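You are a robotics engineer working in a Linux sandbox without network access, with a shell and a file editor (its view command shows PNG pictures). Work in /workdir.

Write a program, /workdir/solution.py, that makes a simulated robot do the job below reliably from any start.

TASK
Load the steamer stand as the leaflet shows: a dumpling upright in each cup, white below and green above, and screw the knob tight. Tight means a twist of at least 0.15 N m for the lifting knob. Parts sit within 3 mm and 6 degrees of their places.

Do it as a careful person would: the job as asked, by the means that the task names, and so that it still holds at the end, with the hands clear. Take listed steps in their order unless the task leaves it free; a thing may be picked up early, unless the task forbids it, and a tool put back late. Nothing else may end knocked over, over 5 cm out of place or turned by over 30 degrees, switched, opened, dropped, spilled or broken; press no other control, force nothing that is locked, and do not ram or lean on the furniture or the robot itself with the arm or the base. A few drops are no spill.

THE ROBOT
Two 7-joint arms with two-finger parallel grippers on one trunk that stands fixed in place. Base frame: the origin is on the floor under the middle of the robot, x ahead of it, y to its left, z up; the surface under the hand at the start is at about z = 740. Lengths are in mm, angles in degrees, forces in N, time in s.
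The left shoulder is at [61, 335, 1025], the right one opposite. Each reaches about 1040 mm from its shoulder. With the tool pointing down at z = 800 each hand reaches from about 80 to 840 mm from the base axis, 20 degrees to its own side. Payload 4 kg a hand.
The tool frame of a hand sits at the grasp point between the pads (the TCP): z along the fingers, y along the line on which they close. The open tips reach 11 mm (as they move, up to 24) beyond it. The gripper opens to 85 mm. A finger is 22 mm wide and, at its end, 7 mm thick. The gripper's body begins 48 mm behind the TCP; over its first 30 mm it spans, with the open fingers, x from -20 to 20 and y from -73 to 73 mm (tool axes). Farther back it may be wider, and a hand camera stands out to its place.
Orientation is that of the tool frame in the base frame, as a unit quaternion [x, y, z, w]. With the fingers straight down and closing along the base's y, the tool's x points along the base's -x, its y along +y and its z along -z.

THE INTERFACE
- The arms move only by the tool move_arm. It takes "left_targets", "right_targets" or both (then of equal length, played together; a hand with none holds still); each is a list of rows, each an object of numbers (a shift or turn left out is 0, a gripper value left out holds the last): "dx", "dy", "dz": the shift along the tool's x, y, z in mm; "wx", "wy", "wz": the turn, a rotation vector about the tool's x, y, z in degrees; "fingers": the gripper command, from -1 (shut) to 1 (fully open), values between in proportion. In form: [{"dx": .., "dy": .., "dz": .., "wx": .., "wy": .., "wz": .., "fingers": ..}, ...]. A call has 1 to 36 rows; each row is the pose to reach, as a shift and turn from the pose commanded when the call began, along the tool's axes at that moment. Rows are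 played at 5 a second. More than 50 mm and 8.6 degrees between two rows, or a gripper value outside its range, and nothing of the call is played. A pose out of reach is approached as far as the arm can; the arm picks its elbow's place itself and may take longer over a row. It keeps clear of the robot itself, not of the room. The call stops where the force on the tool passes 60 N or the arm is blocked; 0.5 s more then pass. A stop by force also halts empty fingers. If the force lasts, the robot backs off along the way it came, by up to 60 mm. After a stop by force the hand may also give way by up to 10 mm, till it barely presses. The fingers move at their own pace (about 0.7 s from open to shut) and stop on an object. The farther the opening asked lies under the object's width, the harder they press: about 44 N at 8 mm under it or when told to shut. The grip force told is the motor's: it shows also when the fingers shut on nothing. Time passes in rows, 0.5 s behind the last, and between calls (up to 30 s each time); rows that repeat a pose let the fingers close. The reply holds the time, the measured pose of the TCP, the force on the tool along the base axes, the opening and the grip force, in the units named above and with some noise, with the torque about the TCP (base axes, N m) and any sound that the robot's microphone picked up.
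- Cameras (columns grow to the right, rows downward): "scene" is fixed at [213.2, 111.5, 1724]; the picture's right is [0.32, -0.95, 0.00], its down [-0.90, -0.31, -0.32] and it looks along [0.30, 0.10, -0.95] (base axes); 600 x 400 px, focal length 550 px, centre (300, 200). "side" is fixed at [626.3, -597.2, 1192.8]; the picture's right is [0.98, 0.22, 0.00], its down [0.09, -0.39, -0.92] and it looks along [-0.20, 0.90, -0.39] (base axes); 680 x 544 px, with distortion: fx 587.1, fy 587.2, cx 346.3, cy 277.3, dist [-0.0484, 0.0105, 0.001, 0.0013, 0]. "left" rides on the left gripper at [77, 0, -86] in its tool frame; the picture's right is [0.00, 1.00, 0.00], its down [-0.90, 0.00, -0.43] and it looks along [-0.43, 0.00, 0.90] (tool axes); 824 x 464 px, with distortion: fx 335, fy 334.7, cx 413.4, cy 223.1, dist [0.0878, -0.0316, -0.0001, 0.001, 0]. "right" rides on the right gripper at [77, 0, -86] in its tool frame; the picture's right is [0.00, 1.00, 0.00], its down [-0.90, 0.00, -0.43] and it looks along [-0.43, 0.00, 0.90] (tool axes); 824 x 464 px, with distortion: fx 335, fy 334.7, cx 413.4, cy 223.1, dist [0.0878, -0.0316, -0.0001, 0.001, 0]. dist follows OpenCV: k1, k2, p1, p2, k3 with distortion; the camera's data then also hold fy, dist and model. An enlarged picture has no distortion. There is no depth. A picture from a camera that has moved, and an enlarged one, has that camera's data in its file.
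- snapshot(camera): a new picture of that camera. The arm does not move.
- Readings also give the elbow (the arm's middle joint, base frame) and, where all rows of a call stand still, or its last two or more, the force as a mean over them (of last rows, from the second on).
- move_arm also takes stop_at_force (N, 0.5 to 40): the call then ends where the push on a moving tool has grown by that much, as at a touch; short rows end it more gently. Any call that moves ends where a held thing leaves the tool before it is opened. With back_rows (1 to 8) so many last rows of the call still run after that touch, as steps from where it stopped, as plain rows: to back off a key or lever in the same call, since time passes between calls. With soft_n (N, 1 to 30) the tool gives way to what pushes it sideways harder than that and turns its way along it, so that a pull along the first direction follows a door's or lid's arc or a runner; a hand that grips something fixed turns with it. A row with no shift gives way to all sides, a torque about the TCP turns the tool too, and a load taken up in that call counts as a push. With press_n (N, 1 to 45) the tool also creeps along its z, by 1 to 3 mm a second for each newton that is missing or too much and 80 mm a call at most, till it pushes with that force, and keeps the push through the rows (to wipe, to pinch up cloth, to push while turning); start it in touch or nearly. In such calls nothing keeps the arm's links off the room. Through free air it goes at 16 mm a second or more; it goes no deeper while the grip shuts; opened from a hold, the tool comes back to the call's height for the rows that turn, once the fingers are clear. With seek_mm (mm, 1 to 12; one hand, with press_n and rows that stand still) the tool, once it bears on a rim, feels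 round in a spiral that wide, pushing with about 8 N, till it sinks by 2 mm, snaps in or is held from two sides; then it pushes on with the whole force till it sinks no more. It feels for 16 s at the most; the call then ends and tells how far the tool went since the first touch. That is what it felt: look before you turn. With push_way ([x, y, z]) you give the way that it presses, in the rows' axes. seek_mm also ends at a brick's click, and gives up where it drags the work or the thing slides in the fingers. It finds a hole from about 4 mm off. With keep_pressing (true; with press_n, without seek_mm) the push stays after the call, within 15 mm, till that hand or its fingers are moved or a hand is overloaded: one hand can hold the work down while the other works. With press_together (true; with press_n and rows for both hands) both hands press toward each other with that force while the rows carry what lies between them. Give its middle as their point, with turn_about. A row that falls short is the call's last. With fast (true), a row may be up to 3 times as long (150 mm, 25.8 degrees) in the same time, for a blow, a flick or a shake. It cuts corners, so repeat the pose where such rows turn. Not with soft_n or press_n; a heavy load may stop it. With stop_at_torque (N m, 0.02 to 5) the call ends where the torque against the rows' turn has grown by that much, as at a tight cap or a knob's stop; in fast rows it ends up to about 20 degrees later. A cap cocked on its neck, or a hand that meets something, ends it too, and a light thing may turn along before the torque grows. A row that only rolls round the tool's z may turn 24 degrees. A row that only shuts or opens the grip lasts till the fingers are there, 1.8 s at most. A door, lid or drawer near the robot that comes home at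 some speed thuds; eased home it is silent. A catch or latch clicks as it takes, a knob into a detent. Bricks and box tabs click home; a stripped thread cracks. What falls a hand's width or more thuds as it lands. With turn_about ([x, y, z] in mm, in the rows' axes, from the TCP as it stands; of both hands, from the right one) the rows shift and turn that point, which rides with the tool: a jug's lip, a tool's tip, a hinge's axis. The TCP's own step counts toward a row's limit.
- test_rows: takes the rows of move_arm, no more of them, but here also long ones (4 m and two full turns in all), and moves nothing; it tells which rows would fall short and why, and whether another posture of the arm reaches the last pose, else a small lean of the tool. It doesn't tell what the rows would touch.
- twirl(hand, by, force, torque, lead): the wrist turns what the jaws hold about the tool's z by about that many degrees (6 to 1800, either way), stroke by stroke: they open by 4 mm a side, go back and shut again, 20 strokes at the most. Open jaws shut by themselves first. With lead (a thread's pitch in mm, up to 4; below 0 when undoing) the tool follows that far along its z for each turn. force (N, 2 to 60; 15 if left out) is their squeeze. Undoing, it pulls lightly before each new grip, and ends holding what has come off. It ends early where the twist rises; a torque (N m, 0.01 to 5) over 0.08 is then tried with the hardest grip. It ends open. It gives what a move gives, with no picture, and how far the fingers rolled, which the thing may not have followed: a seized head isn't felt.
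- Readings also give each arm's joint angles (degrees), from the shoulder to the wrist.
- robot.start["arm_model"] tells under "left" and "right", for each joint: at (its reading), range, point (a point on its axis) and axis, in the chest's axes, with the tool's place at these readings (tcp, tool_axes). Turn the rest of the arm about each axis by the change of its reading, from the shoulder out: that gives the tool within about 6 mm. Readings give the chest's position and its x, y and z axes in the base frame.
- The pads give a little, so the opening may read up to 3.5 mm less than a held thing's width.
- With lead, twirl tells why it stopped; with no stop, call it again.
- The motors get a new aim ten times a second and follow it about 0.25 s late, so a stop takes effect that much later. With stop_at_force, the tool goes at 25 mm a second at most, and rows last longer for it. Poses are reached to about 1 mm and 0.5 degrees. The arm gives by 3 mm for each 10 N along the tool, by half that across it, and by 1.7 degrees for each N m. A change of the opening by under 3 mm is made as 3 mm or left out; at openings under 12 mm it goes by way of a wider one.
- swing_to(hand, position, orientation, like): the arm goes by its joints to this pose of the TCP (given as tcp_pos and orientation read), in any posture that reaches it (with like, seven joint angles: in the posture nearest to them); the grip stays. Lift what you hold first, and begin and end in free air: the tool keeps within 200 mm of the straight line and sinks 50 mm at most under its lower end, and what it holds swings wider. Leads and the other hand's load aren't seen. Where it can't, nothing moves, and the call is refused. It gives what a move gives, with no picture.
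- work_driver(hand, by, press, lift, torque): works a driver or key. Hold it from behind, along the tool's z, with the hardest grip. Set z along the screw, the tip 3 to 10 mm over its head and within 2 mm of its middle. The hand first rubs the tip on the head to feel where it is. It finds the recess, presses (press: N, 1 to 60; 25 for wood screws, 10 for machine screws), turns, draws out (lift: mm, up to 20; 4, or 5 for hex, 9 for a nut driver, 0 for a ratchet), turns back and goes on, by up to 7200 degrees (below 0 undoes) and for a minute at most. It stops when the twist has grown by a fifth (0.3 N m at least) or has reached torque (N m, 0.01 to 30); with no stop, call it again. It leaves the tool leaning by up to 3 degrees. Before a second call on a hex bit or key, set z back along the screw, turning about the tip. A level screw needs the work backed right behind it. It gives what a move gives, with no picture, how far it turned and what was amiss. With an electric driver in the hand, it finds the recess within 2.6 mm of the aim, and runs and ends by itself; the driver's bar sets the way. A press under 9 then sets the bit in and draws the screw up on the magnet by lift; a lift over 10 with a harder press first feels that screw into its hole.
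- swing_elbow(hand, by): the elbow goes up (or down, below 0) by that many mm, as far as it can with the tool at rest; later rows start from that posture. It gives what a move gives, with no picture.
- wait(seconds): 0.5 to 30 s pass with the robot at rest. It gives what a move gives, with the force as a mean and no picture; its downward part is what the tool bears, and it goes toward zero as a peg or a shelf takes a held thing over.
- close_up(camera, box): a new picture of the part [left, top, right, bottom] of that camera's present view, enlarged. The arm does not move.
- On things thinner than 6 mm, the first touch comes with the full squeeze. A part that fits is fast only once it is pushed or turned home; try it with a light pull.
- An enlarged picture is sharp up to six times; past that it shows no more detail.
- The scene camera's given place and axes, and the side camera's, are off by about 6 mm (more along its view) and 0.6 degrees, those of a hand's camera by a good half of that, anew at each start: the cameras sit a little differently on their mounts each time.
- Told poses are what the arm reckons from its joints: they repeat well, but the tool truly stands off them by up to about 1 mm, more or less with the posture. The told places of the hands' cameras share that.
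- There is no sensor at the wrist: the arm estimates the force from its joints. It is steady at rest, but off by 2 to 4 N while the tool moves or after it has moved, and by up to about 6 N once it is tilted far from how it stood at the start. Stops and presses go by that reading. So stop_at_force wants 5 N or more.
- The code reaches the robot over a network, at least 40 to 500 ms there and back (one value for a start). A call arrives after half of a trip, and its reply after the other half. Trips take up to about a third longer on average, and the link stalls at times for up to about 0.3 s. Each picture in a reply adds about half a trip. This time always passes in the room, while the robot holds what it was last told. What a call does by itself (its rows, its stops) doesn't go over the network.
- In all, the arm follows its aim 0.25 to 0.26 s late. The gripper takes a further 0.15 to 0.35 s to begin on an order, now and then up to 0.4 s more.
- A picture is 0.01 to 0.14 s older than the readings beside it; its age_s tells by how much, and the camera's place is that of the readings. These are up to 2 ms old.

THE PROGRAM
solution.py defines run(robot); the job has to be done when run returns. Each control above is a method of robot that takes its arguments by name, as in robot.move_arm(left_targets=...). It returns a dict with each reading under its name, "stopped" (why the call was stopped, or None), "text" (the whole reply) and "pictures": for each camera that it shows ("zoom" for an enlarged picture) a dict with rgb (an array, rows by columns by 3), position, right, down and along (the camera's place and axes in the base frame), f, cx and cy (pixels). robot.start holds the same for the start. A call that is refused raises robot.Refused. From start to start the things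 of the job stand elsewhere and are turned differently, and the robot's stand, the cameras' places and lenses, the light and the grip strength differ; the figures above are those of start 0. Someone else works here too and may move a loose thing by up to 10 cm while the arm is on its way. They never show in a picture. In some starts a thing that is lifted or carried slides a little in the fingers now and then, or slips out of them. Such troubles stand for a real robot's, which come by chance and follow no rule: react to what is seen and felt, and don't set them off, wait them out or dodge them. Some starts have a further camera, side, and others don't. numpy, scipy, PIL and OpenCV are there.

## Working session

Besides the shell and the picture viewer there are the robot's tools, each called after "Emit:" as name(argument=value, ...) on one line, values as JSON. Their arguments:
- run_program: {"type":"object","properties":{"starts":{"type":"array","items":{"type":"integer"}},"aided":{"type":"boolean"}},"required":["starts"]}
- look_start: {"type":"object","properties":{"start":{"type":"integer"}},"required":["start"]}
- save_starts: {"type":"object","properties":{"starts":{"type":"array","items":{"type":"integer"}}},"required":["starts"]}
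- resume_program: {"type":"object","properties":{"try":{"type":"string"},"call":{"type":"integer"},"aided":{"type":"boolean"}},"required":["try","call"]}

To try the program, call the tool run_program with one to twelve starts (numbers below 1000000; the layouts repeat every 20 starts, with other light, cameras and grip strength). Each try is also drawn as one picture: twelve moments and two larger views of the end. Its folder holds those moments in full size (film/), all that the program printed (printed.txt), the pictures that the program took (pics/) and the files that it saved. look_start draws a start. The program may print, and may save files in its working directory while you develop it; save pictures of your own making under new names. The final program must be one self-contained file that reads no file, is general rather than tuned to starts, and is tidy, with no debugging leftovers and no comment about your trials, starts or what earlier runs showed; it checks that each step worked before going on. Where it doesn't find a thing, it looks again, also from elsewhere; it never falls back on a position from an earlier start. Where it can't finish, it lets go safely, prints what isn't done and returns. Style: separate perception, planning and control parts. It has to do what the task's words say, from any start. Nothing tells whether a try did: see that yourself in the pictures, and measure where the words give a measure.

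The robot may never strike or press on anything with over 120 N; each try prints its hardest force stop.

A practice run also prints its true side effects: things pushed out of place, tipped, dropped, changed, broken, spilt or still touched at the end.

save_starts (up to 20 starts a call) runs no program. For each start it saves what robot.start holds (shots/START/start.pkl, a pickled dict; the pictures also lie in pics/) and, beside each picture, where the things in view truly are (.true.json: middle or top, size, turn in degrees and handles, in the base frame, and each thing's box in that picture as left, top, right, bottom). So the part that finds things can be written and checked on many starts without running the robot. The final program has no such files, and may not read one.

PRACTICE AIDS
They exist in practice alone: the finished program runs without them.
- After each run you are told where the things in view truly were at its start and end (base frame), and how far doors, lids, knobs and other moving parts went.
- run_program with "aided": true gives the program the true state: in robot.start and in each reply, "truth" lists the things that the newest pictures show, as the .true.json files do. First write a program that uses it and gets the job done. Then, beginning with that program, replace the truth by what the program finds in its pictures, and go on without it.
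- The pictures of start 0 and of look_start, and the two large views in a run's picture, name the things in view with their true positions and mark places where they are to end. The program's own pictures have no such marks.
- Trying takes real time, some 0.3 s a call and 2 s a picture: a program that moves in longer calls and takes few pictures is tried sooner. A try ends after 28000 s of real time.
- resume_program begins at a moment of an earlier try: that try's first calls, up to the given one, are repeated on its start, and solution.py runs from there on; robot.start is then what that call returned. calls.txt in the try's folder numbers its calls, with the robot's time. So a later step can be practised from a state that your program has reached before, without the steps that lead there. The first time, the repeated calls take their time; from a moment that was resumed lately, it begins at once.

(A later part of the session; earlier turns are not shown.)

```bash
cd /workdir && cat src/b1_view.py src/b2_outline.py
```

```text
# =============================================================================
# Perception
# =============================================================================


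class View:
    """A picture of the hand camera, with the geometry to measure in it."""

    def __init__(self, picture, tool, opening, mount_error):
        axes = np.array([picture["right"], picture["down"], picture["along"]], float).T
        self.told = pose(picture["position"], Rotation.from_matrix(axes).as_matrix())
        self.pose = self.told @ mount_error
        self.focal = np.array([picture["f"], picture.get("fy", picture["f"])], float)
        self.centre = np.array([picture["cx"], picture["cy"]], float)
        self.distortion = np.asarray(picture.get("dist", np.zeros(5)), float)
        self.rgb = picture["rgb"].astype(np.float32)
        self.free = self._free_of_hand(tool, opening)

    @property
    def position(self):
        return self.pose[:3, 3]

    def project(self, points, camera=None):
        """Pixels of points; those outside the lens's field land far off the picture."""
        camera = self.pose if camera is None else camera
        local = (points - camera[:3, 3]) @ camera[:3, :3]
        depth = np.maximum(local[..., 2], 1e-3)
        x, y = local[..., 0] / depth, local[..., 1] / depth
        k1, k2, p1, p2, k3 = self.distortion
        r2 = np.minimum(x * x + y * y, 2.4)
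        gain = 1 + r2 * (k1 + r2 * (k2 + r2 * k3))
        bent = np.stack([x * gain + 2 * p1 * x * y + p2 * (r2 + 2 * x * x),
                         y * gain + p1 * (r2 + 2 * y * y) + 2 * p2 * x * y], -1)
        return np.clip(bent * self.focal + self.centre, -9e3, 9e3)

    def scale(self, point):
        """Pixels to the millimetre at a point."""
        return self.focal[0] / max((point - self.position) @ self.pose[:3, 2], 20.0)

    def smoothed(self, point, blur):
        """The picture, blurred by so many millimetres as measured at a point."""
        return cv2.GaussianBlur(self.rgb, (0, 0), max(blur * self.scale(point), 0.6))

    @staticmethod
    def sample(image, pixels, border=cv2.BORDER_REPLICATE):
        grid = pixels.astype(np.float32).reshape(-1, pixels.shape[-2], 2)
        values = cv2.remap(image, grid, None, cv2.INTER_LINEAR, borderMode=border)
        return values.reshape(pixels.shape[:-1] + image.shape[2:])

    def shows(self, pixels):
        return self.sample(self.free, pixels, cv2.BORDER_CONSTANT) > 0.99

    def _free_of_hand(self, tool, opening):
        free = np.ones(self.rgb.shape[:2], np.float32)
        for box in hand_boxes(opening):
            if box[2][1] > -70:
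                axes = [np.linspace(low - 0.5, high + 0.5, 5) for low, high in box]
                points = carry(tool, np.stack(np.meshgrid(*axes), -1).reshape(-1, 3))
                ahead = (points - self.position) @ self.pose[:3, 2] > 15.0
                hull = cv2.convexHull(self.project(points[ahead]).round().astype(np.int32))
                cv2.fillConvexPoly(free, hull, 0.0)
        return free


class Chart:
    """A regular grid on a plane, on which pictures can be laid out flat."""

    def __init__(self, plane, low, high, step):
        self.plane, self.low, self.step = plane, np.asarray(low, float), step
        x, y = (np.arange(a, b, step) for a, b in zip(low, high))
        self.points = carry(plane, np.stack(np.meshgrid(x, y, 0.0), -1)[:, :, 0])

    def flat(self, view):
        """A view's colours on the grid, and where it shows the grid."""
        pixels = view.project(self.points)
        image = view.smoothed(self.points.mean((0, 1)), self.step / 2.5)
        return view.sample(image, pixels), view.shows(pixels)

    def place(self, cells):
        """Plane coordinates of (row, column) cells."""
        return self.low + self.step * np.asarray(cells, float)[..., ::-1]


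def peaks(image, spacing, least):
    """(Row, column) of an image's local maxima, strongest first."""
    cells = np.argwhere((image >= ndimage.maximum_filter(image, spacing)) & (image > least))
    return cells[np.argsort(-image[tuple(cells.T)])]


def nudged(where, change):
    """A pose shifted and turned along its own axes."""
    return where @ pose(change[:3], turn(change[3:]))


# ----- Plates, by the pattern of their vents ---------------------------------

def dark_spots(view, chart):
    """Plane coordinates of what looks like vents on a chart."""
    rgb, shown = chart.flat(view)
    grey = rgb.mean(2)
    size = int(5.5 / chart.step) | 1
    ground = cv2.morphologyEx(grey, cv2.MORPH_CLOSE, cv2.getStructuringElement(cv2.MORPH_ELLIPSE, (size, size)))
    depth = cv2.GaussianBlur((ground - grey) / (ground + 20.0), (0, 0), 0.8 / chart.step)
    cells = peaks(depth * ndimage.binary_erosion(shown, iterations=size // 2), size, 0.13)[:400]
    if not len(cells):
        return np.zeros((0, 2))
    angles = np.radians(np.arange(0, 360, 30))
    around = cells[:, None] + 3.6 / chart.step * np.stack([np.sin(angles), np.cos(angles)], -1)
    lone = View.sample(depth, around[..., ::-1]).max(1) < 0.6 * depth[tuple(cells.T)]
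    offsets = np.argwhere(np.ones((size, size))) - size // 2
    patches = cells[lone, None] + offsets
    weights = depth[patches[..., 0], patches[..., 1]]
    weights = np.maximum(weights - 0.5 * weights.max(1, keepdims=True), 0.0)
    return chart.place((patches * weights[..., None]).sum(1) / weights.sum(1)[:, None])


def vent_patterns(spots, least=8):
    """Poses, in the spots' plane, at which the vent pattern covers many spots; best first."""
    votes = []
    for yaw in np.arange(-45.0, 45.0, 2.0) if len(spots) >= least else ():
        centres = (spots[:, None] - (VENTS @ turn(yaw * UP).T)[:, :2]).reshape(-1, 2)
        support = KDTree(centres).query_ball_point(centres, 2.2, return_length=True)
        votes += [(support[i], *centres[i], yaw) for i in np.flatnonzero(support >= least)]
    found = []
    for _, x, y, yaw in sorted(votes, reverse=True):
        if all(math.hypot(x - other[0, 3], y - other[1, 3]) > PLATE.radius for other in found):
            found.append(pose((x, y, 0.0), turn(yaw * UP)))
    return found


def vent_sightings(view, plate, gate=3.0):
    """The vents that a view shows near where a plate's pose puts them, and their pixels."""
    chart = Chart(plate @ pose(FLOOR_HEIGHT * UP), (-88, -88), (88, 88), 0.4)
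    spots = dark_spots(view, chart)
    if not len(spots):
        return np.zeros((0, 3)), np.zeros((0, 2))
    distance, nearest = KDTree(spots).query(VENTS[:, :2])
    seen = spots[nearest[distance < gate]]
    return VENTS[distance < gate], view.project(carry(chart.plane, np.c_[seen, np.zeros(len(seen))]))


def fit_plate(views, plate):
    """Refine a plate's pose in all six ways; None if too few vents bear it out."""
    for gate in (4.0, 2.5):
        sightings = [(view, *vent_sightings(view, plate, gate)) for view in views]
        vents = np.unique(np.vstack([seen for _, seen, _ in sightings]), axis=0)
        if len(vents) < 7 or np.ptp(vents, axis=0).max() < 50.0:
            return None

        def misfit(change):
            where = nudged(plate, change)
            errors = [(view.project(carry(where, seen)) - pixels).ravel() / view.scale(where[:3, 3])
                      for view, seen, pixels in sightings]
            return np.concatenate(errors + [0.02 * change[3:5]])

        solution = least_squares(misfit, np.zeros(6), loss="soft_l1", f_scale=0.15)
        plate = nudged(plate, solution.x)
    return plate if np.median(np.abs(solution.fun)) < 0.3 else None


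def find_plate(view, expected, reach):
    """A plate within some reach of an expected pose, turned as nearly like it as its symmetry allows."""
    half = PLATE.radius + reach
    for lift in (0.0, 7.0, -7.0):
        plane = expected @ pose((FLOOR_HEIGHT + lift) * UP)
        spots = dark_spots(view, Chart(plane, (-half, -half), (half, half), 0.6))
        for pattern in vent_patterns(spots):
            if np.linalg.norm(pattern[:2, 3]) < reach:
                plate = fit_plate([view], plane @ pattern @ pose(-FLOOR_HEIGHT * UP))
                if plate is not None:
                    return plate
    return None


def calibrate(sightings, plate):
    """The hand camera's error on its mount and a level plate's pose, from views of its vents."""
    def misfit(change):
        error, where = nudged(np.eye(4), change[:6]), nudged(plate, np.r_[change[6:9], 0, 0, change[9]])
        errors = [(view.project(carry(where, vents), view.told @ error) - pixels).ravel()
                  / view.scale(where[:3, 3]) for view, vents, pixels in sightings]
        return np.concatenate(errors + [0.2 * change[:3], change[3:6]])

    solution = least_squares(misfit, np.zeros(10), loss="soft_l1", f_scale=0.5)
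    change = solution.x
    return nudged(np.eye(4), change[:6]), nudged(plate, np.r_[change[6:9], 0, 0, change[9]]), solution.fun


# ----- Round parts, by their outlines ----------------------------------------

def circle(height, radius, count=72):
    angles = np.linspace(0, 2 * np.pi, count, endpoint=False)
    return np.stack([radius * np.cos(angles), radius * np.sin(angles), np.full(count, float(height))], -1)


def edge_field(image, blur, faint=0.08):
    """Edge strength from 0 to 1, as a vector at twice the edge normal's angle."""
    gx, gy = (cv2.Sobel(image, cv2.CV_32F, dx, 1 - dx) / 8.0 for dx in (1, 0))
    field = np.stack([(gx * gx - gy * gy).sum(2), 2 * (gx * gy).sum(2)], -1)
    size = np.linalg.norm(field, axis=2) + 1e-9
    contrast = np.sqrt(size) * 1.5 * math.hypot(blur, 1.0) / (image.mean(2) + 25.0)
    return field * (contrast / (contrast + faint) / size)[..., None]


def doubled(normals):
    x, y = normals[..., 0], normals[..., 1]
    return np.stack([x * x - y * y, 2 * x * y], -1)


class Outline:
    """The edges that a view should show of a part: points in the part's axes, normals in the picture."""

    def __init__(self, view, kind, where):
        self.view, self.scale = view, view.scale(carry(where, kind.height / 2 * UP))
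        spacing = max(kind.radius / 25.0, 0.9) * self.scale
        clouds = [np.vstack([circle(*ring) for ring in body]) for body in kind.shape.bodies]
        pixels = [view.project(carry(where, cloud)).astype(np.float32) for cloud in clouds]
        corners = [cv2.convexHull(spots, returnPoints=False)[:, 0] for spots in pixels]
        loops = [(cloud[hull], [spots[other] for spots, other in zip(pixels, corners) if other is not hull])
                 for cloud, hull in zip(clouds, corners)]
        eye = carry(np.linalg.inv(where), view.position)[2]
        loops += [(circle(height, radius), []) for height, radius in kind.shape.rings
                  if (eye > height + 20.0 if height else eye < -20.0)]
        points, normals = [], []
        for loop, covers in loops:
            loop = np.vstack([loop, loop[:1]])
            run = np.r_[0, np.linalg.norm(np.diff(view.project(carry(where, loop)), axis=0), axis=1).cumsum()]
            stops = np.linspace(0, run[-1], int(np.clip(run[-1] / spacing, 8, 200)), endpoint=False)
            loop = np.stack([np.interp(stops, run, values) for values in loop.T], -1)
            spots = view.project(carry(where, loop))
            along = unit(np.roll(spots, -1, 0) - np.roll(spots, 1, 0) + 1e-9)
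            bare = [all(cv2.pointPolygonTest(cover, tuple(spot), False) < 0 for cover in covers) for spot in spots]
            points.append(loop[bare])
            normals.append(along[bare, ::-1] * (1, -1))
        self.points, self.normals = np.vstack(points), np.vstack(normals)

    def scores(self, field, where, shifts):
        """Sums of the edge evidence and of the points in sight, for each shift of the part."""
        pixels = self.view.project(carry(where, self.points) + shifts[:, None])
        shown = self.view.shows(pixels)
        evidence = (self.view.sample(field, pixels) * doubled(self.normals)).sum(2)
        return (evidence * shown).sum(1), shown.sum(1)

    def edges(self, image, where, reach):
        """The pixels of the picture's edges next to the points, and how clear each is."""
        offsets = np.linspace(-reach, reach, 25) * self.scale
        pixels = self.view.project(carry(where, self.points))
        lines = pixels[:, None] + offsets[:, None] * self.normals[:, None]
        colours = self.view.sample(image, lines)
        slope = np.linalg.norm(np.gradient(colours, axis=1), axis=2) / (offsets[1] - offsets[0]) * self.scale
        crest = (slope[:, 1:-1] >= slope[:, :-2]) & (slope[:, 1:-1] > slope[:, 2:])
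        nearness = np.exp(-2.0 * np.linspace(-1, 1, 25)[1:-1] ** 2)
        best = np.argmax(slope[:, 1:-1] * crest * nearness, axis=1) + 1
        before, top, after = (slope[np.arange(len(best)), best + step] for step in (-1, 0, 1))
        fine = np.clip((before - after) / np.minimum(2 * (before - 2 * top + after), -1e-6), -0.5, 0.5)
        contrast = top / (colours.mean((1, 2)) + 25.0)
        clearness = contrast / (contrast + 0.15) * crest.any(1) * self.view.shows(lines).all(1)
        return pixels + np.interp(best + fine, np.arange(25), offsets)[:, None] * self.normals, clearness


@dataclass
class Fit:
    """A part's pose as found in pictures, and the share of its outline that they bear out."""
    pose: np.ndarray
    support: float


def search_outline(views, kind, where, shifts):
    """The best of some shifts of a pose, by the edges that the views show."""
    evidence, count, full = 0.0, 0.0, 0.0
    for view in views:
        outline = Outline(view, kind, where)
        field = edge_field(view.smoothed(where[:3, 3], 0.5), 0.5 * outline.scale)
        sums = outline.scores(field, where, shifts)
        evidence, count, full = evidence + sums[0], count + sums[1], full + len(outline.points)
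    return shifted(where, shifts[np.argmax(evidence / (count + 0.25 * full))])


def fit_outline(views, kind, where, slides, swings=(), pivot=None):
    """Refine a pose by shifts along some directions and turns about some axes through a pivot."""
    ways = np.array([np.r_[way, 0, 0, 0] for way in slides] + [np.r_[0, 0, 0, way] for way in swings], float)
    pivot = carry(where, kind.height / 2 * UP) if pivot is None else pivot
    start, change = where, np.zeros(len(ways))
    images = [view.smoothed(pivot, 0.25) for view in views]

    def moved(change):
        step = change @ ways
        return pose(pivot + step[:3], turn(step[3:])) @ pose(-pivot) @ start

    for reach in (2.5, 1.6, 1.2):
        outlines = [Outline(view, kind, where) for view in views]
        found = [outline.edges(image, where, reach) for outline, image in zip(outlines, images)]
        clearness = np.concatenate([clear for _, clear in found])

        def gaps(change):
            where = moved(change)
            return np.concatenate([((outline.view.project(carry(where, outline.points)) - pixels)
                                    * outline.normals).sum(1) / outline.scale
                                   for outline, (pixels, _) in zip(outlines, found)])

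        change = least_squares(lambda change: np.r_[clearness * gaps(change), 0.03 * change], change,
                               loss="cauchy", f_scale=0.08 * reach, max_nfev=15).x
        where = moved(change)
    in_sight = max(np.count_nonzero(clearness), 0.3 * len(clearness))
    return Fit(where, float((clearness * np.exp(-(gaps(change) / 0.7) ** 2)).sum() / in_sight))


def grid(directions, reach, step=1.0):
    """Shifts that fill a ball of some reach, along given directions."""
    steps = np.arange(-math.floor(reach / step), math.floor(reach / step) + 1) * step
    shifts = np.stack(np.meshgrid(*[steps] * len(directions)), -1).reshape(-1, len(directions)) @ np.array(directions)
    return shifts[np.linalg.norm(shifts, axis=1) <= reach]
```

```bash
cd /workdir && cat src/b3_pleats.py src/b4_survey.py
```

```text
# ----- The lean of a dumpling, by its pleats ---------------------------------

def pleat_model():
    """Points on a dumpling's top, the way that creases run there, and the surface's normals."""
    outward, level = circle(0.0, 1.0, 36), np.tile(UP, (36, 1))
    rings = [(circle(29.3, 5.2, 36), np.cross(UP, outward), level),
             (circle(30.0, 3.2, 36), outward, level)]
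    rings += [(circle(height, radius, 36), unit(outward - 0.9 * UP), unit(0.9 * outward + UP))
              for height, radius in PLEATED_TOP]
    return [np.vstack(values) for values in zip(*rings)]


def fit_pleats(views, where, swings):
    """The best of some turns of a dumpling about its belly, by the creases that the views show."""
    points, runs, normals = pleat_model()
    belly = carry(where, BELLY)
    poses = pose(belly) @ np.stack([pose(rotation=swing) for swing in turn(swings)]) @ pose(-belly) @ where
    axes = poses[:, :3, :3].swapaxes(1, 2)
    points, runs, normals = points @ axes + poses[:, None, :3, 3], runs @ axes, normals @ axes
    evidence, count = 0.0, 0.0
    for view in views:
        field = edge_field(view.smoothed(belly, 0.35), 0.35 * view.scale(belly), 0.025)
        pixels = view.project(points)
        along = unit(view.project(points + 0.5 * runs) - pixels + 1e-9)
        facing = np.clip(3.0 * (normals * unit(view.position - points)).sum(2) - 0.6, 0.0, 1.0) * view.shows(pixels)
        evidence = evidence - (facing * (view.sample(field, pixels) * doubled(along)).sum(2)).sum(1)
        count = count + facing.sum(1) + 0.15 * facing.shape[1]
    best = np.argmax(evidence / count)
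    return Fit(poses[best], float(evidence[best] / count[best]))


# ----- Colours, and the search of the table ----------------------------------

class Palette:
    """Tells colours apart by how they differ from the table's wood, which undoes a colour cast."""

    def __init__(self, view, chart):
        rgb, shown = chart.flat(view)
        tints = self._tint(rgb[shown])
        tints = tints[np.abs(tints[:, 1]) < 0.2]
        self.reference = np.median(tints[tints[:, 0] > np.percentile(tints[:, 0], 93) - 0.15], axis=0)

    @staticmethod
    def _tint(rgb):
        red, green, blue = np.moveaxis(np.log(rgb + 8.0), -1, 0)
        return np.stack([red - blue, green - (red + blue) / 2], -1)

    def wood(self, rgb):
        warmth, greenness = np.moveaxis(self._tint(rgb) - self.reference, -1, 0)
        return (np.abs(warmth) < 0.22) & (np.abs(greenness) < 0.09)

    def like(self, kind, rgb, view):
        """Where colours from a view could belong to a kind of part."""
        warmth, greenness = np.moveaxis(self._tint(rgb) - self.reference, -1, 0)
        if kind is GREEN:
            return greenness > 0.13
        grey = (warmth < -0.18) & (greenness < 0.13)
        sparse = view.rgb[::8, ::8]
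        wood = self.wood(sparse)
        light = rgb.mean(-1) / (np.median(sparse[wood].mean(-1)) if wood.mean() > 0.03 else 0.6 * sparse.mean())
        if kind is WHITE:
            return grey & (light > 0.9)
        return grey & (light < 0.9) if kind is KNOB else grey


def disc(radius):
    size = math.ceil(radius)
    return (np.hypot(*np.mgrid[-size:size + 1, -size:size + 1]) <= radius).astype(np.float32)


def colour_spots(views, palette, kind, height, low, high):
    """Places at a height where the views show a patch of a kind's colour and size; best first."""
    chart = Chart(pose(height * UP), low, high, 2.0)
    votes, weight = 0.0, 1e-6
    for view in views:
        rgb, shown = chart.flat(view)
        steepness = shown * unit(view.position - chart.points)[..., 2] ** 8
        votes, weight = votes + steepness * palette.like(kind, rgb, view), weight + steepness
    share = (votes / weight).astype(np.float32)
    inner, edge, outer = (disc((kind.radius + more) / chart.step) for more in (-1.0, 3.0, 9.0))
    within, near, far = (cv2.filter2D(share, -1, kernel, borderType=cv2.BORDER_CONSTANT) for kernel in (inner, edge, outer))
    score = within / inner.sum() - (far - near) / (outer.sum() - edge.sum())
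    return chart.place(peaks(score, int(kind.radius), 0.25)[:12])


def best_views(views, point, count=2):
    """The views that show a point most nearly from above."""
    showing = [view for view in views if view.shows(view.project(point + circle(0.0, 12.0, 8))).all()]
    return sorted(showing, key=lambda view: -unit(view.position - point)[2])[:count]


def find_standing(views, palette, kind, floors, low, high):
    """Fits of upright parts of a kind within an area, standing at one of some heights; best first."""
    top = BELLY[2] if kind in DUMPLINGS else kind.height
    fits = []
    for spot in colour_spots(views, palette, kind, floors[0] + top, low, high):
        seen = np.r_[spot, floors[0] + top]
        witnesses = best_views(views, seen)
        if not witnesses:
            continue
        options = []
        for floor in floors:
            ray = seen - witnesses[0].position
            guess = pose(seen + ray * (floor - floors[0]) / ray[2] - top * UP)
            guess = search_outline(witnesses, kind, guess, grid(LEVEL, 7.0))
            options.append(fit_outline(witnesses, kind, guess, LEVEL))
        fits.append(max(options, key=lambda fit: fit.support))
    distinct = []
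    for fit in sorted(fits, key=lambda fit: -fit.support):
        if all(apart(fit.pose, other.pose) > kind.radius for other in distinct):
            distinct.append(fit)
    return distinct
```

```bash
cd /workdir && cat src/c_plan.py src/d_control.py
```

```text
# =============================================================================
# Planning
# =============================================================================


class World:
    """What is known about the table: where things stand and what to keep off."""

    def __init__(self):
        self.table = NOMINAL_TABLE
        self.wall = math.inf
        self.clutter = None
        self.stand = None
        self.loose = []
        self.fitted = []

    def parts(self, kind):
        return [part for part in self.loose if part.kind is kind]

    def fit(self, part):
        self.forget(part)
        self.fitted.append(part)

    def forget(self, part):
        self.loose = [other for other in self.loose if other is not part]
        self.fitted = [other for other in self.fitted if other is not part]

    def move_stand(self, position):
        shift = np.append(position[:2] - self.stand[:2, 3], 0.0)
        self.stand = shifted(self.stand, shift)
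        for part in self.fitted:
            part.pose = shifted(part.pose, shift)

    def seat_height(self):
        """Height of the top of the column of sleeves and hubs on the post."""
        column = [HUB_HEIGHT if part.kind is PLATE else part.kind.height
                  for part in self.fitted if part.kind is PLATE or part.kind in SLEEVES]
        return self.table + STAND.height + sum(column)

    def top_plate(self):
        return next((part for part in reversed(self.fitted) if part.kind is PLATE), None)

    def obstacles(self, but=None):
        """Upright rings (x, y, inner radius, outer radius, top) round all things but one."""
        x, y = self.stand[:2, 3]
        rings = [(x, y, 0.0, STAND.radius, self.table + STAND.height),
                 (x, y, 0.0, POST_RADIUS, self.table + POST_HEIGHT)]
        for part in self.loose + self.fitted:
            if part is but:
                continue
            kind, (x, y, z) = part.kind, part.middle
            lean = math.sin(math.radians(tilt(part.pose)))
            radius = kind.radius + lean * max(kind.height / 2 - kind.radius / 2, 0.0)
            top = z + kind.height / 2 * abs(part.pose[2, 2]) + lean * kind.radius
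            rings.append((x, y, RIM_RADIUS - 1.5 if kind is PLATE else 0.0, radius, top))
        return np.array(rings)


class Planner:
    """Chooses hand poses that the arm reaches and that keep the hand off other things."""

    REACH = (272.0, 700.0)
    WRIST_TURN = 145.0
    ROOMY = 12.0
    PITCHES = (0, 10, -10, 20, -20, 30, -30)
    YAWS = np.arange(0.0, 360.0, 15.0)

    def __init__(self, world, shoulder):
        self.world, self.shoulder = world, shoulder
        self._points = {}

    @property
    def travel_height(self):
        """Height at which fingertips and loads pass over everything."""
        return self.world.table + POST_HEIGHT + 14.0

    def hand_points(self, opening):
        if opening not in self._points:
            clouds = []
            for box in hand_boxes(opening):
                step = 5.0 if box[2][1] > -20 else 9.0 if box[2][1] > -90 else 30.0
                axes = [np.linspace(a, b, math.ceil((b - a) / step) + 1) for a, b in box]
                cloud = np.stack(np.meshgrid(*axes), -1).reshape(-1, 3)
                skin = np.any((cloud == cloud.min(0)) | (cloud == cloud.max(0)), axis=1)
                clouds.append(cloud[skin])
            self._points[opening] = np.vstack(clouds)
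        return self._points[opening]

    def wrist_offset(self, tool):
        return tool[:3, 3] - WRIST_LENGTH * tool[:3, 2] - self.shoulder

    def wrist_turn(self, tool):
        """The last joint's angle off the middle of its range, with the elbow up."""
        return wrap(bearing(self.wrist_offset(tool)) + 180.0 - tool_angles(tool)[0])

    def strain(self, tool):
        """By how much a pose lies outside the arm's comfortable range; 0 inside."""
        distance = np.linalg.norm(self.wrist_offset(tool))
        return (max(self.REACH[0] - distance, distance - self.REACH[1], 0.0)
                + max(abs(self.wrist_turn(tool)) - self.WRIST_TURN, 0.0))

    def clearance(self, tool, opening, rings):
        points = carry(tool, self.hand_points(opening))
        gap = self.world.wall - points[:, 1].max()
        points = points[points[:, 2] < self.travel_height]
        if not len(points):
            return gap
        radial = np.linalg.norm(points[:, None, :2] - rings[:, :2], axis=2)
        across = np.maximum(radial - rings[:, 3], np.where(rings[:, 2] > 0, rings[:, 2] - radial, -99))
        above = points[:, 2:] - rings[:, 4]
        outside = np.hypot(np.maximum(across, 0), np.maximum(above, 0))
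        gap = min(gap, (outside + np.minimum(np.maximum(across, above), 0)).min())
        if self.world.clutter is not None:
            gap = min(gap, self.world.clutter.clearance(points))
        return gap

    def cost(self, tool, opening, rings):
        """Cost of coming straight down to a pose from the travel height."""
        strain = max(self.strain(tool), self.strain(at_height(tool, self.travel_height + 50.0)))
        if strain > 40.0:
            return 1000.0 + strain
        gap = self.clearance(tool, opening, rings)
        return (3.0 * strain + max(self.ROOMY - gap, 0.0) + 10.0 * max(3.0 - gap, 0.0)
                + abs(self.wrist_turn(tool)) / 100.0)

    @staticmethod
    def pinch(kind, spot, yaw, pitch):
        """The tool pose whose pads meet at a spot."""
        tool = tool_pose(spot, yaw, pitch)
        return shifted(tool, -tool[:3, 2] * (tip_reach(kind.width) - kind.pinch_depth))

    def lowest(self, tool, opening):
        return carry(tool, self.hand_points(opening))[:, 2].min()

    def best_yaw(self, kind, spot, pitch, rings):
        return min((self.cost(self.pinch(kind, spot, yaw, pitch), kind.opening, rings), yaw)
                   for yaw in self.YAWS)

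    def grasp(self, part, goal):
        """Yaw and pitch for taking an upright round part that is to stand at a goal."""
        kind, rings = part.kind, self.world.obstacles(but=part)
        options = []
        for pitch in self.PITCHES:
            penalty = 0.3 * abs(pitch) + (2.0 if pitch < 0 else 0.0)
            if options and penalty > min(options)[0]:
                break
            take, yaw = self.best_yaw(kind, carry(part.pose, kind.pinch_height * UP), pitch, rings)
            put, _ = self.best_yaw(kind, goal + kind.pinch_height * UP, pitch, rings)
            options.append((take + put + penalty, yaw, pitch))
        return min(options)

    def setting(self, part, held, goal):
        """The tool pose that stands a held round part upright at a goal."""
        rings = self.world.obstacles(but=part)
        options = [pose(goal, turn(yaw * UP)) @ self.uprighted(held) for yaw in self.YAWS]
        return min(options, key=lambda tool: self.cost(tool, part.kind.opening, rings))

    @staticmethod
    def uprighted(held):
        """The tool's pose, at yaw 0, as seen from the held part when that stands upright."""
        tool = np.linalg.inv(held)
        return pose(rotation=turn(-tool_angles(tool)[0] * UP)) @ tool

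    def rim_pinch(self, plate, side, flipped):
        """The tool pose that pinches a plate's rim; side is an angle in the plate's own axes."""
        spot = RIM_RADIUS * heading(side) + PLATE.pinch_height * UP
        return plate @ self.pinch(PLATE, spot, side + (90.0 if flipped else -90.0), 0.0)

    def plate_grasp(self, part, goals):
        rings = self.world.obstacles(but=part)
        options = []
        for side in np.arange(0.0, 360.0, 22.5):
            for flipped in (False, True):
                take = self.cost(self.rim_pinch(part.pose, side, flipped), PLATE.opening, rings)
                put = min(self.cost(self.rim_pinch(goal, side, flipped), PLATE.opening, rings)
                          + self.plate_swing(part.pose, goal) for goal in goals)
                options.append((take + put, side, flipped))
        return min(options)

    @staticmethod
    def plate_swing(start, goal):
        return abs(wrap(bearing(goal[:3, 0]) - bearing(start[:3, 0]))) / 60.0

    def plate_setting(self, part, held, goals):
        rings = self.world.obstacles(but=part)
        return min(goals, key=lambda goal: self.plate_swing(part.pose, goal)
                   + self.cost(goal @ np.linalg.inv(held), PLATE.opening, rings))

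    def roomy(self, tool, lean, sweep):
        """The nearest pose at which the hand may turn freely with a load of a given sweep."""
        margin = WRIST_LENGTH * math.sin(math.radians(lean))
        offset = (tool[:3, 3] - self.shoulder) * (1, 1, 0)
        radius = np.linalg.norm(offset)
        wanted = np.clip(radius, min(260.0 + margin, 460.0), max(660.0 - margin, 460.0))
        tool = shifted(tool, offset * (wanted / radius - 1))
        limit = self.world.wall - max(sweep, 60.0 + margin) - 15.0
        return shifted(tool, (0, min(limit - tool[1, 3], 0.0), 0))

    def route(self, start, goal, height, sweep):
        """Poses that lead up, across at no less than a height, and down to a goal."""
        first = at_height(start, max(start[2, 3], height))
        last = at_height(goal, max(goal[2, 3], height))
        swing = Rotation.from_matrix(start[:3, :3].T @ goal[:3, :3]).magnitude()
        if swing < math.radians(6):
            return [first, last, goal]
        lean = 180.0 - min(tilt(start), tilt(goal))
        return [first, self.roomy(first, lean, sweep), self.roomy(last, lean, sweep), last, goal]


# =============================================================================
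# Control
# =============================================================================


class Arm:
    """One arm, moved by absolute tool poses."""

    MAX_ROWS, MAX_TURN, ROW_TURN = 35, 160.0, 8.0
    ELBOW_LEAN, ELBOW_ROOM, LEAST_ELBOW_ROOM = 70.0, 120.0, 80.0

    def __init__(self, robot, side, world):
        self.robot, self.side, self.world, self.reply = robot, side, world, robot.start
        self.linkage = Linkage(robot.start, side)
        self.shoulder = self.linkage.shoulder
        self.aim = self.pose

    def reading(self, name):
        return self.reply[f"{self.side}_{name}"]

    @property
    def pose(self):
        return pose(self.reading("tcp_pos"), Rotation.from_quat(self.reading("orientation")).as_matrix())

    @property
    def width(self):
        return self.reading("width")

    @property
    def squeeze(self):
        return self.reading("grasp_force")

    def _coordinates(self, tool):
        """Position and angles of a pose, with the yaw unwound to suit the last joint's range."""
        angles = tool_angles(tool)
        middle = bearing(tool[:3, 3] - WRIST_LENGTH * tool[:3, 2] - self.shoulder) - 180.0
        angles[0] = middle + wrap(angles[0] - middle)
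        return np.r_[tool[:3, 3], angles]

    def _present_coordinates(self):
        """As _coordinates, with the yaw unwound by the last joint's actual reading."""
        here = self._coordinates(self.aim)
        joint = self.reading("joint angles")[6] * (1 if self.side == "left" else -1)
        wound = bearing(self.aim[:3, 3] - self.shoulder) - 180.0 - joint
        here[3] = wound + wrap(here[3] - wound)
        return here

    def _send(self, rows, **options):
        self.reply = self.robot.move_arm(**{f"{self.side}_targets": rows}, **options)
        return self.reply["stopped"]

    def _play(self, points, **options):
        rows = []
        for point in points:
            step = np.linalg.inv(self.aim) @ tool_pose(point[:3], *point[3:])
            values = np.r_[step[:3, 3], Rotation.from_matrix(step[:3, :3]).as_rotvec(degrees=True)]
            rows.append(dict(zip(("dx", "dy", "dz", "wx", "wy", "wz"), values.tolist())))
        stopped = self._send(rows, **options)
        self.aim = tool_pose(points[-1][:3], *points[-1][3:])
        error = self.pose[:3, 3] - self.aim[:3, 3]
        if stopped or np.linalg.norm(error) > 4.0:
            self.aim = self.pose
        else:
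            self.aim = shifted(self.aim, 0.15 * error)
        return stopped

    def _clear_rows(self, points, may_swing):
        """How many rows may be played before the elbow has to be swung back up."""
        joints = np.array(self.reading("joint angles"))
        first_lean = self.linkage.elbow(joints)[1]
        for count, point in enumerate(points):
            joints = self.linkage.follow(joints, tool_pose(point[:3], *point[3:]))
            elbow, lean = self.linkage.elbow(joints)
            room = self.world.wall - elbow[1]
            astray = abs(lean) > max(self.ELBOW_LEAN, abs(first_lean)) or (room < self.ELBOW_ROOM and lean > 25.0)
            if may_swing and astray and count == 0:
                self.reply = self.robot.swing_elbow(hand=self.side, by=150)
                return self._clear_rows(points[:4], may_swing=False)
            if room < self.LEAST_ELBOW_ROOM or (may_swing and astray):
                return count
        return len(points)

    def move(self, *poses, step=40.0, **options):
        """Go along straight lines through poses; tell why the arm stopped early, if it did."""
        origin = here = self._present_coordinates()
        points = []
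        for target in map(self._coordinates, poses):
            change = target - here
            rows = max(np.linalg.norm(change[:3]) / step, np.abs(change[3:]).sum() / self.ROW_TURN)
            if rows > 0.01 or not points:
                shares = np.linspace(0, 1, max(math.ceil(rows), 1) + 1)[1:]
                if rows > 0.5 and step > 10:
                    shares = np.r_[shares[0] / 3, shares[:-1], 1 - shares[0] / 3, 1.0]
                points += [here + change * share for share in shares]
                here = target
        while points:
            count = 1
            while (count < min(len(points), self.MAX_ROWS)
                   and np.abs(points[count] - origin)[3:].sum() < self.MAX_TURN):
                count += 1
            count = self._clear_rows(points[:count], may_swing=step > 10)
            if not count:
                return "the elbow would meet the wall"
            batch, points = points[:count], points[count:]
            stopped = self._play(batch if points else batch + batch[-1:], **options)
            if stopped:
                return stopped
            origin = batch[-1]
        return None

    def feel(self, target, step=3.0, force=6.0):
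        """Creep to a pose; tell whether something was touched on the way."""
        return self.move(target, step=step, stop_at_force=force) is not None

    def grip(self, opening):
        command = float(np.clip(2 * opening / FULL_OPENING - 1, -1, 1))
        for _ in range(3):
            if not self._send([{"fingers": command}] * 2):
                break
        self.reply = self.robot.wait(seconds=0.5)

    def twirl(self, angle, torque):
        self.reply = self.robot.twirl(hand=self.side, by=angle, force=15, torque=torque, lead=THREAD_PITCH)
        self.aim = self.pose
        return self.reply["stopped"]
```

```bash
cd /workdir && cat src/x_aided.py; cat ds.py; cat solution.py | head -80
```

```text
import pickle
class Part:
    def __init__(self, kind, where):
        self.kind, self.pose = kind, where
    @property
    def middle(self):
        return carry(self.pose, self.kind.height / 2 * UP)
NAMES={'steamer plate':PLATE,'short sleeve':SHORT_SLEEVE,'long sleeve':LONG_SLEEVE,'lifting knob':KNOB,'white potato dumpling':WHITE,'green potato dumpling':GREEN}
class Job:
    def __init__(s,robot):
        s.robot=robot; s.world=World(); s.arm=Arm(robot,'left',s.world); s.other=Arm(robot,'right',s.world); s.plan=Planner(s.world,s.arm.shoulder); s.log=[]; s.truth=[]; s.seen={}
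    def look(s,tag,zoom=None,k=3):
        if zoom is None: r=s.robot.snapshot(camera='left')
        else:
            T=s.arm.pose; c=carry(np.linalg.inv(T),zoom)-[77,0,-86]
            al=c@[-.43,0,.903]; u=413+335*c[1]/al; v=223+335*(c@[-.903,0,-.43])/al
            u=float(np.clip(u,412/k,824-412/k)); v=float(np.clip(v,232/k,464-232/k))
            r=s.robot.close_up(camera='left',box=[u-412/k,v-232/k,u+412/k,v+232/k])
        p=dict(list(r['pictures'].values())[0]); p['rgb']=cv2.imencode('.png',p['rgb'])[1]
        s.truth=r['truth']
        s.log.append(dict(tag=tag,pic=p,truth=r['truth'],state={k:v for k,v in s.arm.reply.items() if k not in('pictures','truth','text','arm_model')}))
    def parts(s):
        out=[]
        for t in s.truth:
            if t['name'] in NAMES:
                k=NAMES[t['name']]; p=Part(k,pose(np.array(t['centre'])-UP*k.height/2,turn(UP*t['yaw']))); p.tilt=t['tilt']
                if t['tilt']==0: p.pose[2,3]=t['foot_top_z'][0]
                out.append(p)
        return out
    def near(s,kind,where):
        c=[p for p in s.parts() if p.kind is kind]
        return min(c,key=lambda p:np.linalg.norm(p.pose[:3,3]-where[:3,3])) if c else None
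    def stand(s):
        for t in s.truth:
            if t['name']=='steamer stand':
                if np.linalg.norm(np.array(t['centre'][:2])-s.world.stand[:2,3])>2: print('!! STAND MOVED',t['centre'],s.arm.reply['time_s'])
                s.world.move_stand(np.array(t['centre']))
    def note(s,what,st):
        if st: print('!! STOP',what,s.arm.reply['time_s'],st[:90],s.arm.width,s.arm.squeeze,[ (k,v) for k,v in s.arm.reply.items() if 'sound' in k or 'hear' in k])
    def go(s,goal,hang=24.,sweep=100.,step=45.):
        for i in range(2):
            st=s.arm.move(*s.plan.route(s.arm.aim,goal,s.plan.travel_height+hang,sweep),step=step); s.note('go',st)
            if not st: break
            if 'block' in st: raise SystemExit
        e=s.arm.pose[:3,3]-goal[:3,3]
        if np.linalg.norm(e)>2.5: print('!! OFF',e,s.arm.reply['text'])
    def pick(s,part,goal):
        kind=part.kind
        for tries in range(4):
            if kind is PLATE:
                c,side,fl=s.plan.plate_grasp(part,goal); g=lambda: s.plan.rim_pinch(part.pose,side,fl); ch=(side,fl)
            else:
                c,yaw,pitch=s.plan.grasp(part,goal); g=lambda: s.plan.pinch(kind,carry(part.pose,UP*kind.pinch_height),yaw,pitch); ch=(yaw,pitch)
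            print(kind.name,'grasp',round(c,1),ch,np.round(part.pose[:3,3]))
            s.arm.grip(kind.opening)
            s.go(at_height(g(),s.plan.travel_height+24))
            s.look('hover '+kind.name)
            if kind is not PLATE: s.look('hoverzoom '+kind.name,part.middle)
            n=s.near(kind,part.pose)
            if n is None: print('!! not seen'); return None
            d=apart(n.pose,part.pose)
            if kind is PLATE: n.pose=n.pose@pose(rotation=turn(UP*90*round(wrap(bearing(part.pose[:3,0])-bearing(n.pose[:3,0]))/90)))
            part.pose=n.pose
            if n.tilt>10: print('!! TILTED',n.tilt); return None
            if d>5: print('!! MOVED at hover',d,np.round(n.pose[:3,3])); continue
            G=g()
            s.note('down',s.arm.move(shifted(G,UP*12),step=30)); s.note('down2',s.arm.move(G,step=6))
            s.look('open '+kind.name)
            n=s.near(kind,part.pose)
            if n is None or apart(n.pose,part.pose)>5:
                print('!! MOVED at grasp',n and np.round(n.pose[:3,3])); s.arm.move(at_height(G,884)); 
                if n: part.pose=n.pose
                continue
            s.arm.grip(kind.width if kind in DUMPLINGS else 0)
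            w0=s.arm.width,s.arm.squeeze
            held0=np.linalg.inv(s.arm.pose)@part.pose
            s.note('lift',s.arm.move(shifted(G,UP*16),step=6))
            s.note('lift',s.arm.move(shifted(G,UP*(s.plan.travel_height-part.pose[2,3])),step=30))
            held=s.inhand('lifted',part,held0,w0)
            if held is not None: return held
            if part.tilt>10: return None
    def inhand(s,tag,part,held0,w0=None):
        kind=part.kind; exp=s.arm.pose@held0
        s.look(tag+' '+kind.name,None if kind is PLATE else carry(exp,UP*kind.height/2),2.5)
        n=s.near(kind,exp)
        if n is None: print('!! LOST unseen',tag,s.arm.width,s.arm.squeeze); part.tilt=99; return None
        if kind is PLATE: n.pose=n.pose@pose(rotation=turn(UP*90*round(wrap(bearing(exp[:3,0])-bearing(n.pose[:3,0]))/90)))
        d=n.pose[:3,3]-exp[:3,3]; part.pose=n.pose; part.tilt=n.tilt
        print('  ',tag,np.round(d@s.arm.pose[:3,:3],1),'tilt',n.tilt,w0,s.arm.width,s.arm.squeeze,'!!' if np.linalg.norm(d)>(5 if kind is PLATE else 2.2) or n.tilt>3 else '')
        if np.linalg.norm(d)>20: print('!! LOST',tag,np.round(n.pose[:3,3]),n.tilt); return None
        return np.linalg.inv(s.arm.pose)@n.pose
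    def thread(s,part):
        kind=part.kind; w=s.world
        for tries in range(3):
            seat=lambda: np.r_[w.stand[:2,3],w.seat_height()]
            goals=lambda: [pose(seat(),turn(UP*a)) for a in (0,90,180,270)]
            held=s.pick(part,goals() if kind is PLATE else seat()+UP*(25 if kind is SHORT_SLEEVE else 0))
            if held is None: return False
            if kind is PLATE: goal=s.plan.plate_setting(part,held,goals()); T=goal@np.linalg.inv(held)
            else:
                lift=UP*(25 if kind is SHORT_SLEEVE else 0); T=shifted(s.plan.setting(part,held,seat()+lift),-lift)
            up=s.plan.travel_height-w.seat_height()
            hang=T[2,3]-w.seat_height()
            old=w.stand.copy()
            if kind is PLATE:
                back=unit((seat()-T[:3,3])*[1,1,0])*150
                V=s.plan.roomy(shifted(T,UP*up+back),0,170)
                s.go(V,hang,170,30); s.look('standview'); s.stand()
            s.go(shifted(T,UP*up),hang,170 if kind is PLATE else 100,30)
            if kind is not PLATE: s.look('overpost '+kind.name); s.stand()
            h2=s.inhand('carried',part,held)
            if h2 is None:
                if part.tilt>10: return False
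                continue
            T=shifted(T,w.stand[:3,3]-old[:3,3])
            T=shifted(T,T[:3,:3]@(held[:3,3]-h2[:3,3]))
            s.arm.move(shifted(T,UP*(up-8)))
            end=shifted(T,-UP*3)
            if kind is KNOB: end=shifted(T,UP*2)
            if kind is SHORT_SLEEVE:
                while s.plan.clearance(end,kind.width,w.obstacles(but=part)[1:2])<2: end=shifted(end,UP)
            t=s.arm.feel(end)
            print('   felt',t,'left',round(s.arm.pose[2,3]-T[2,3],1))
            if kind is KNOB:
                for i in range(5):
                    st=s.arm.twirl(1080,.25); print('   twirl',st,s.arm.reply['left_tcp_pos'],s.arm.reply.get('fingers rolled'))
                    if st and 'torque' in st: break
                s.arm.grip(50); s.arm.move(shifted(s.arm.aim,UP*70)); s.look('placed knob')
                w.fit(part); return True
            if s.arm.pose[2,3]-T[2,3]>up-20: print('!! JAM'); return False
            s.arm.grip(kind.opening)
            s.arm.move(at_height(s.arm.aim,s.plan.travel_height+24),step=30)
            s.look('placed '+kind.name); part.pose=s.near(kind,pose(seat())).pose
            print('   placed',np.round(part.pose[:3,3]-seat(),1),round(bearing(part.pose[:3,0])))
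            w.fit(part); return True
    def cup(s,kind,i):
        w=s.world
        part=min(w.parts(kind),key=lambda p:apart(p.pose,w.stand))
        for tries in range(3):
            plate=w.top_plate(); goal=carry(plate.pose,CUPS[i])
            held=s.pick(part,goal)
            if held is None: return False
            T=s.plan.setting(part,held,goal); hang=T[2,3]-goal[2]
            s.go(at_height(T,s.plan.travel_height+hang),hang,100,30)
            s.look('overcup '+kind.name); s.stand()
            h2=s.inhand('carried',part,held)
            if h2 is None:
                if part.tilt>10: return False
                continue
            T=shifted(T,T[:3,:3]@(held[:3,3]-h2[:3,3])+carry(plate.pose,CUPS[i])-goal)
            T=shifted(T,UP*max(.7,plate.pose[2,3]+FLOOR_HEIGHT+1-s.plan.lowest(T,kind.width)))
            s.note('cupdown',s.arm.move(shifted(T,UP*10),step=25)); s.note('cupdown',s.arm.move(T,step=5))
            s.arm.grip(kind.opening-3)
            s.arm.move(at_height(s.arm.aim,s.plan.travel_height+44),step=30)
            s.look('placed '+kind.name); n=s.near(kind,pose(goal)); part.pose=n.pose
            print('   placed',np.round(part.pose[:3,3]-goal,1),n.tilt,'yaw',round(tool_angles(T)[0]))
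            w.fit(part); return True
    def run(s):
        w=s.world
        s.truth=s.robot.start['truth']
        if s.other.pose[1,3]>-400: s.other.move(tool_pose([380,-430,1080],-50))
        st=[t for t in s.truth if t['name']=='steamer stand'][0]['centre']
        w.stand=pose([st[0],st[1],740]); w.wall=515 if st[1]<200 else 615
        def merge():
            for p in s.parts():
                if not any(q.kind is p.kind and apart(p.pose,q.pose)<15 for q in w.loose): w.loose.append(p)
        for back in (190,380,570,730):
            s.go(tool_pose([420,w.wall-back+77,955],-270)); s.look('scan'); merge(); s.stand()
        print(len(w.loose),'things')
        plates=sorted(w.parts(PLATE),key=lambda p:-p.pose[1,3])
        c=plates[1].pose[:3,3]
        for yaw,pitch,h in ((-270,0,150),(-270,25,130),(-180,-10,150),(-180,25,190),(-90,25,130),(-90,0,150)):
            T=tool_pose(c+UP*h,yaw,pitch)
            cam=carry(T,[77,0,-86]); d=T[:3,:3]@np.array([-.25,0,.97]); hit=cam+d*(749-cam[2])/d[2]
            s.go(shifted(T,(c-hit)*[1,1,0])); s.look('calib'); s.look('calibzoom',c,1.5)
        steps=[lambda:s.thread(w.parts(SHORT_SLEEVE)[0]),lambda:s.thread(plates[0])]+[lambda i=i:s.cup(WHITE,i) for i in range(4)]
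        steps+=[lambda:s.thread(w.parts(LONG_SLEEVE)[0]),lambda:s.thread(plates[1])]+[lambda i=i:s.cup(GREEN,i) for i in range(4)]+[lambda:s.thread(w.parts(KNOB)[0])]
        for f in steps:
            if not f(): print('!! FAILED'); s.go(at_height(s.arm.aim,950)); s.look('failed'); return
        print('ALL PLACED')
def run(robot):
    j=Job(robot)
    try: j.run()
    except SystemExit: print('!! ABORT')
    finally: pickle.dump(j.log,open('log.pkl','wb'))
    print('.'*2500)
import pickle, cv2, numpy as np, glob
def log(run):
    L=pickle.load(open(glob.glob(f'/workdir/runs/{run}*/log.pkl')[0],'rb'))
    return L
def pic(e):
    p=dict(e['pic']); p['rgb']=cv2.imdecode(p['rgb'],1); return p
def bgr(e): return pic(e)['rgb'][...,::-1].copy()
import os
exec(open('/workdir/src/a_model.py').read())
for f in sorted(glob.glob('/workdir/src/b*.py')): exec(compile(open(f).read(),f,'exec'))
RUNS=['011_start4']+[f'012_start{s}' for s in (0,1,2,3,5,6,7,8)]
NAMES={'steamer stand':STAND,'steamer plate':PLATE,'short sleeve':SHORT_SLEEVE,'long sleeve':LONG_SLEEVE,'lifting knob':KNOB,'white potato dumpling':WHITE,'green potato dumpling':GREEN}
def tool(e): s=e['state']; return pose(s['left_tcp_pos'],Rotation.from_quat(s['left_orientation']).as_matrix())
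def view(e,err=np.eye(4)): return View(pic(e),tool(e),e['state']['left_width'],err)
def tpose(t):
    k=NAMES[t['name']]; z=t['foot_top_z'][0] if t['tilt']==0 else t['centre'][2]-k.height/2
    p=pose([*t['centre'][:2],z],turn(UP*t['yaw'])); return p
def things(e,kind): return [(tpose(t),t) for t in e['truth'] if NAMES.get(t['name']) is kind]
def vec(p): return np.round(np.r_[p[:3,3],Rotation.from_matrix(p[:3,:3]).as_rotvec(degrees=True)],2)
np.set_printoptions(suppress=True,linewidth=200)
def mount(r,L=None):
    f=f'/workdir/cache/{r}.npy'
    if os.path.exists(f): return np.load(f)
    L=L or log(r); E=[e for e in L if e['tag']=='calib']
    tp=min(things(E[0],PLATE),key=lambda p:p[0][1,3])[0]
    S=[(v,*vent_sightings(v,find_plate(v,tp,20))) for v in map(view,E)]
    err=calibrate(S,tp)[0]; os.makedirs('/workdir/cache',exist_ok=True); np.save(f,err); return err
KINDS={k.name:k for k in NAMES.values()}
def draw(v,kind,where,im=None,col=(0,0,255)):
    im=np.ascontiguousarray(v.rgb[...,::-1]).astype(np.uint8) if im is None else im
    o=Outline(v,kind,where)
    for p in v.project(carry(where,o.points)): cv2.circle(im,tuple(int(round(c*16)) for c in p),14,col,-1,cv2.LINE_AA,4)
    return im
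def crop(v,im,where,kind,half=35):
    c=v.project(carry(where,kind.height/2*UP)); h=half*v.scale(where[:3,3])
    M=np.array([[h/160,0,c[0]-h],[0,h/160,c[1]-h]]); return cv2.warpAffine(im,M,(320,320),flags=cv2.WARP_INVERSE_MAP|cv2.INTER_LINEAR)
XY=np.eye(3)[:2]; XYZ=np.eye(3)
"""Load the dumpling steamer stand in the leaflet's order and tighten its knob.

The left arm does the work, guided by its hand camera. Lengths are in mm and
angles in degrees. A pose is a 4 x 4 matrix; a part's pose has its origin in the
middle of the part's underside and its z along the part's axis.
"""
import math
from dataclasses import dataclass

import cv2
import numpy as np
from scipy import ndimage
from scipy.optimize import least_squares
from scipy.spatial.transform import Rotation

# =============================================================================
# Models of the parts and of the hand
# =============================================================================


@dataclass(frozen=True)
class Kind:
    """A sort of part, and how the fingers take it."""
    name: str
    radius: float
    height: float
    pinch_height: float  # of the pinched spot over the part's underside
    pinch_depth: float   # of that spot behind the fingertips
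    width: float         # opening that holds the part
    opening: float       # opening that clears the part


STAND = Kind("stand", 62.0, 12.0, 0.0, 0.0, 0.0, 0.0)
PLATE = Kind("plate", 84.0, 21.0, 16.0, 5.5, 3.3, 15.0)
SHORT_SLEEVE = Kind("short sleeve", 9.5, 21.0, 15.0, 6.0, 19.2, 31.0)
LONG_SLEEVE = Kind("long sleeve", 9.5, 35.0, 27.0, 8.0, 19.2, 31.0)
KNOB = Kind("knob", 16.0, 50.0, 42.5, 6.5, 31.8, 45.0)
WHITE = Kind("white dumpling", 19.5, 30.0, 10.5, 4.0, 34.0, 49.0)
GREEN = Kind("green dumpling", 19.5, 30.0, 10.5, 4.0, 34.0, 49.0)
SLEEVES = (SHORT_SLEEVE, LONG_SLEEVE)
DUMPLINGS = (WHITE, GREEN)

NOMINAL_TABLE = 740.0
BOARD_HEIGHT = 8.0
POST_RADIUS, POST_HEIGHT = 4.0, 106.0
RIM_RADIUS, FLOOR_HEIGHT, HUB_HEIGHT, CUP_HEIGHT = 82.7, 9.0, 12.0, 2.0
THREAD_PITCH = 1.25
CUPS = np.array([(34, 34, CUP_HEIGHT), (-34, -34, CUP_HEIGHT),
                 (34, -34, CUP_HEIGHT), (-34, 34, CUP_HEIGHT)], float)
VENTS = np.array([(a * c - b * s, a * s + b * c, FLOOR_HEIGHT)
                  for c, s in ((1, 0), (0, 1), (-1, 0), (0, -1))
                  for a, b in ((58, 0), (66, -7), (66, 7), (74, -14), (74, 0), (74, 14))], float)

UP = np.array([0.0, 0.0, 1.0])
TOOL_DOWN = np.diag([-1.0, 1.0, -1.0])
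FULL_OPENING = 85.0
FINGER_HALF_WIDTH = 11.0
WRIST_LENGTH = 310.0


def pose(position=(0, 0, 0), rotation=np.eye(3)):
    matrix = np.eye(4)
    matrix[:3, :3], matrix[:3, 3] = rotation, position
    return matrix


def carry(matrix, points):
    """Express points, given in a pose's own axes, in the pose's parent frame."""
    return np.asarray(points, float) @ matrix[:3, :3].T + matrix[:3, 3]


def shifted(matrix, shift):
    return pose(matrix[:3, 3] + shift, matrix[:3, :3])


def at_height(matrix, z):
    return shifted(matrix, (z - matrix[2, 3]) * UP)


def turn(vector):
```

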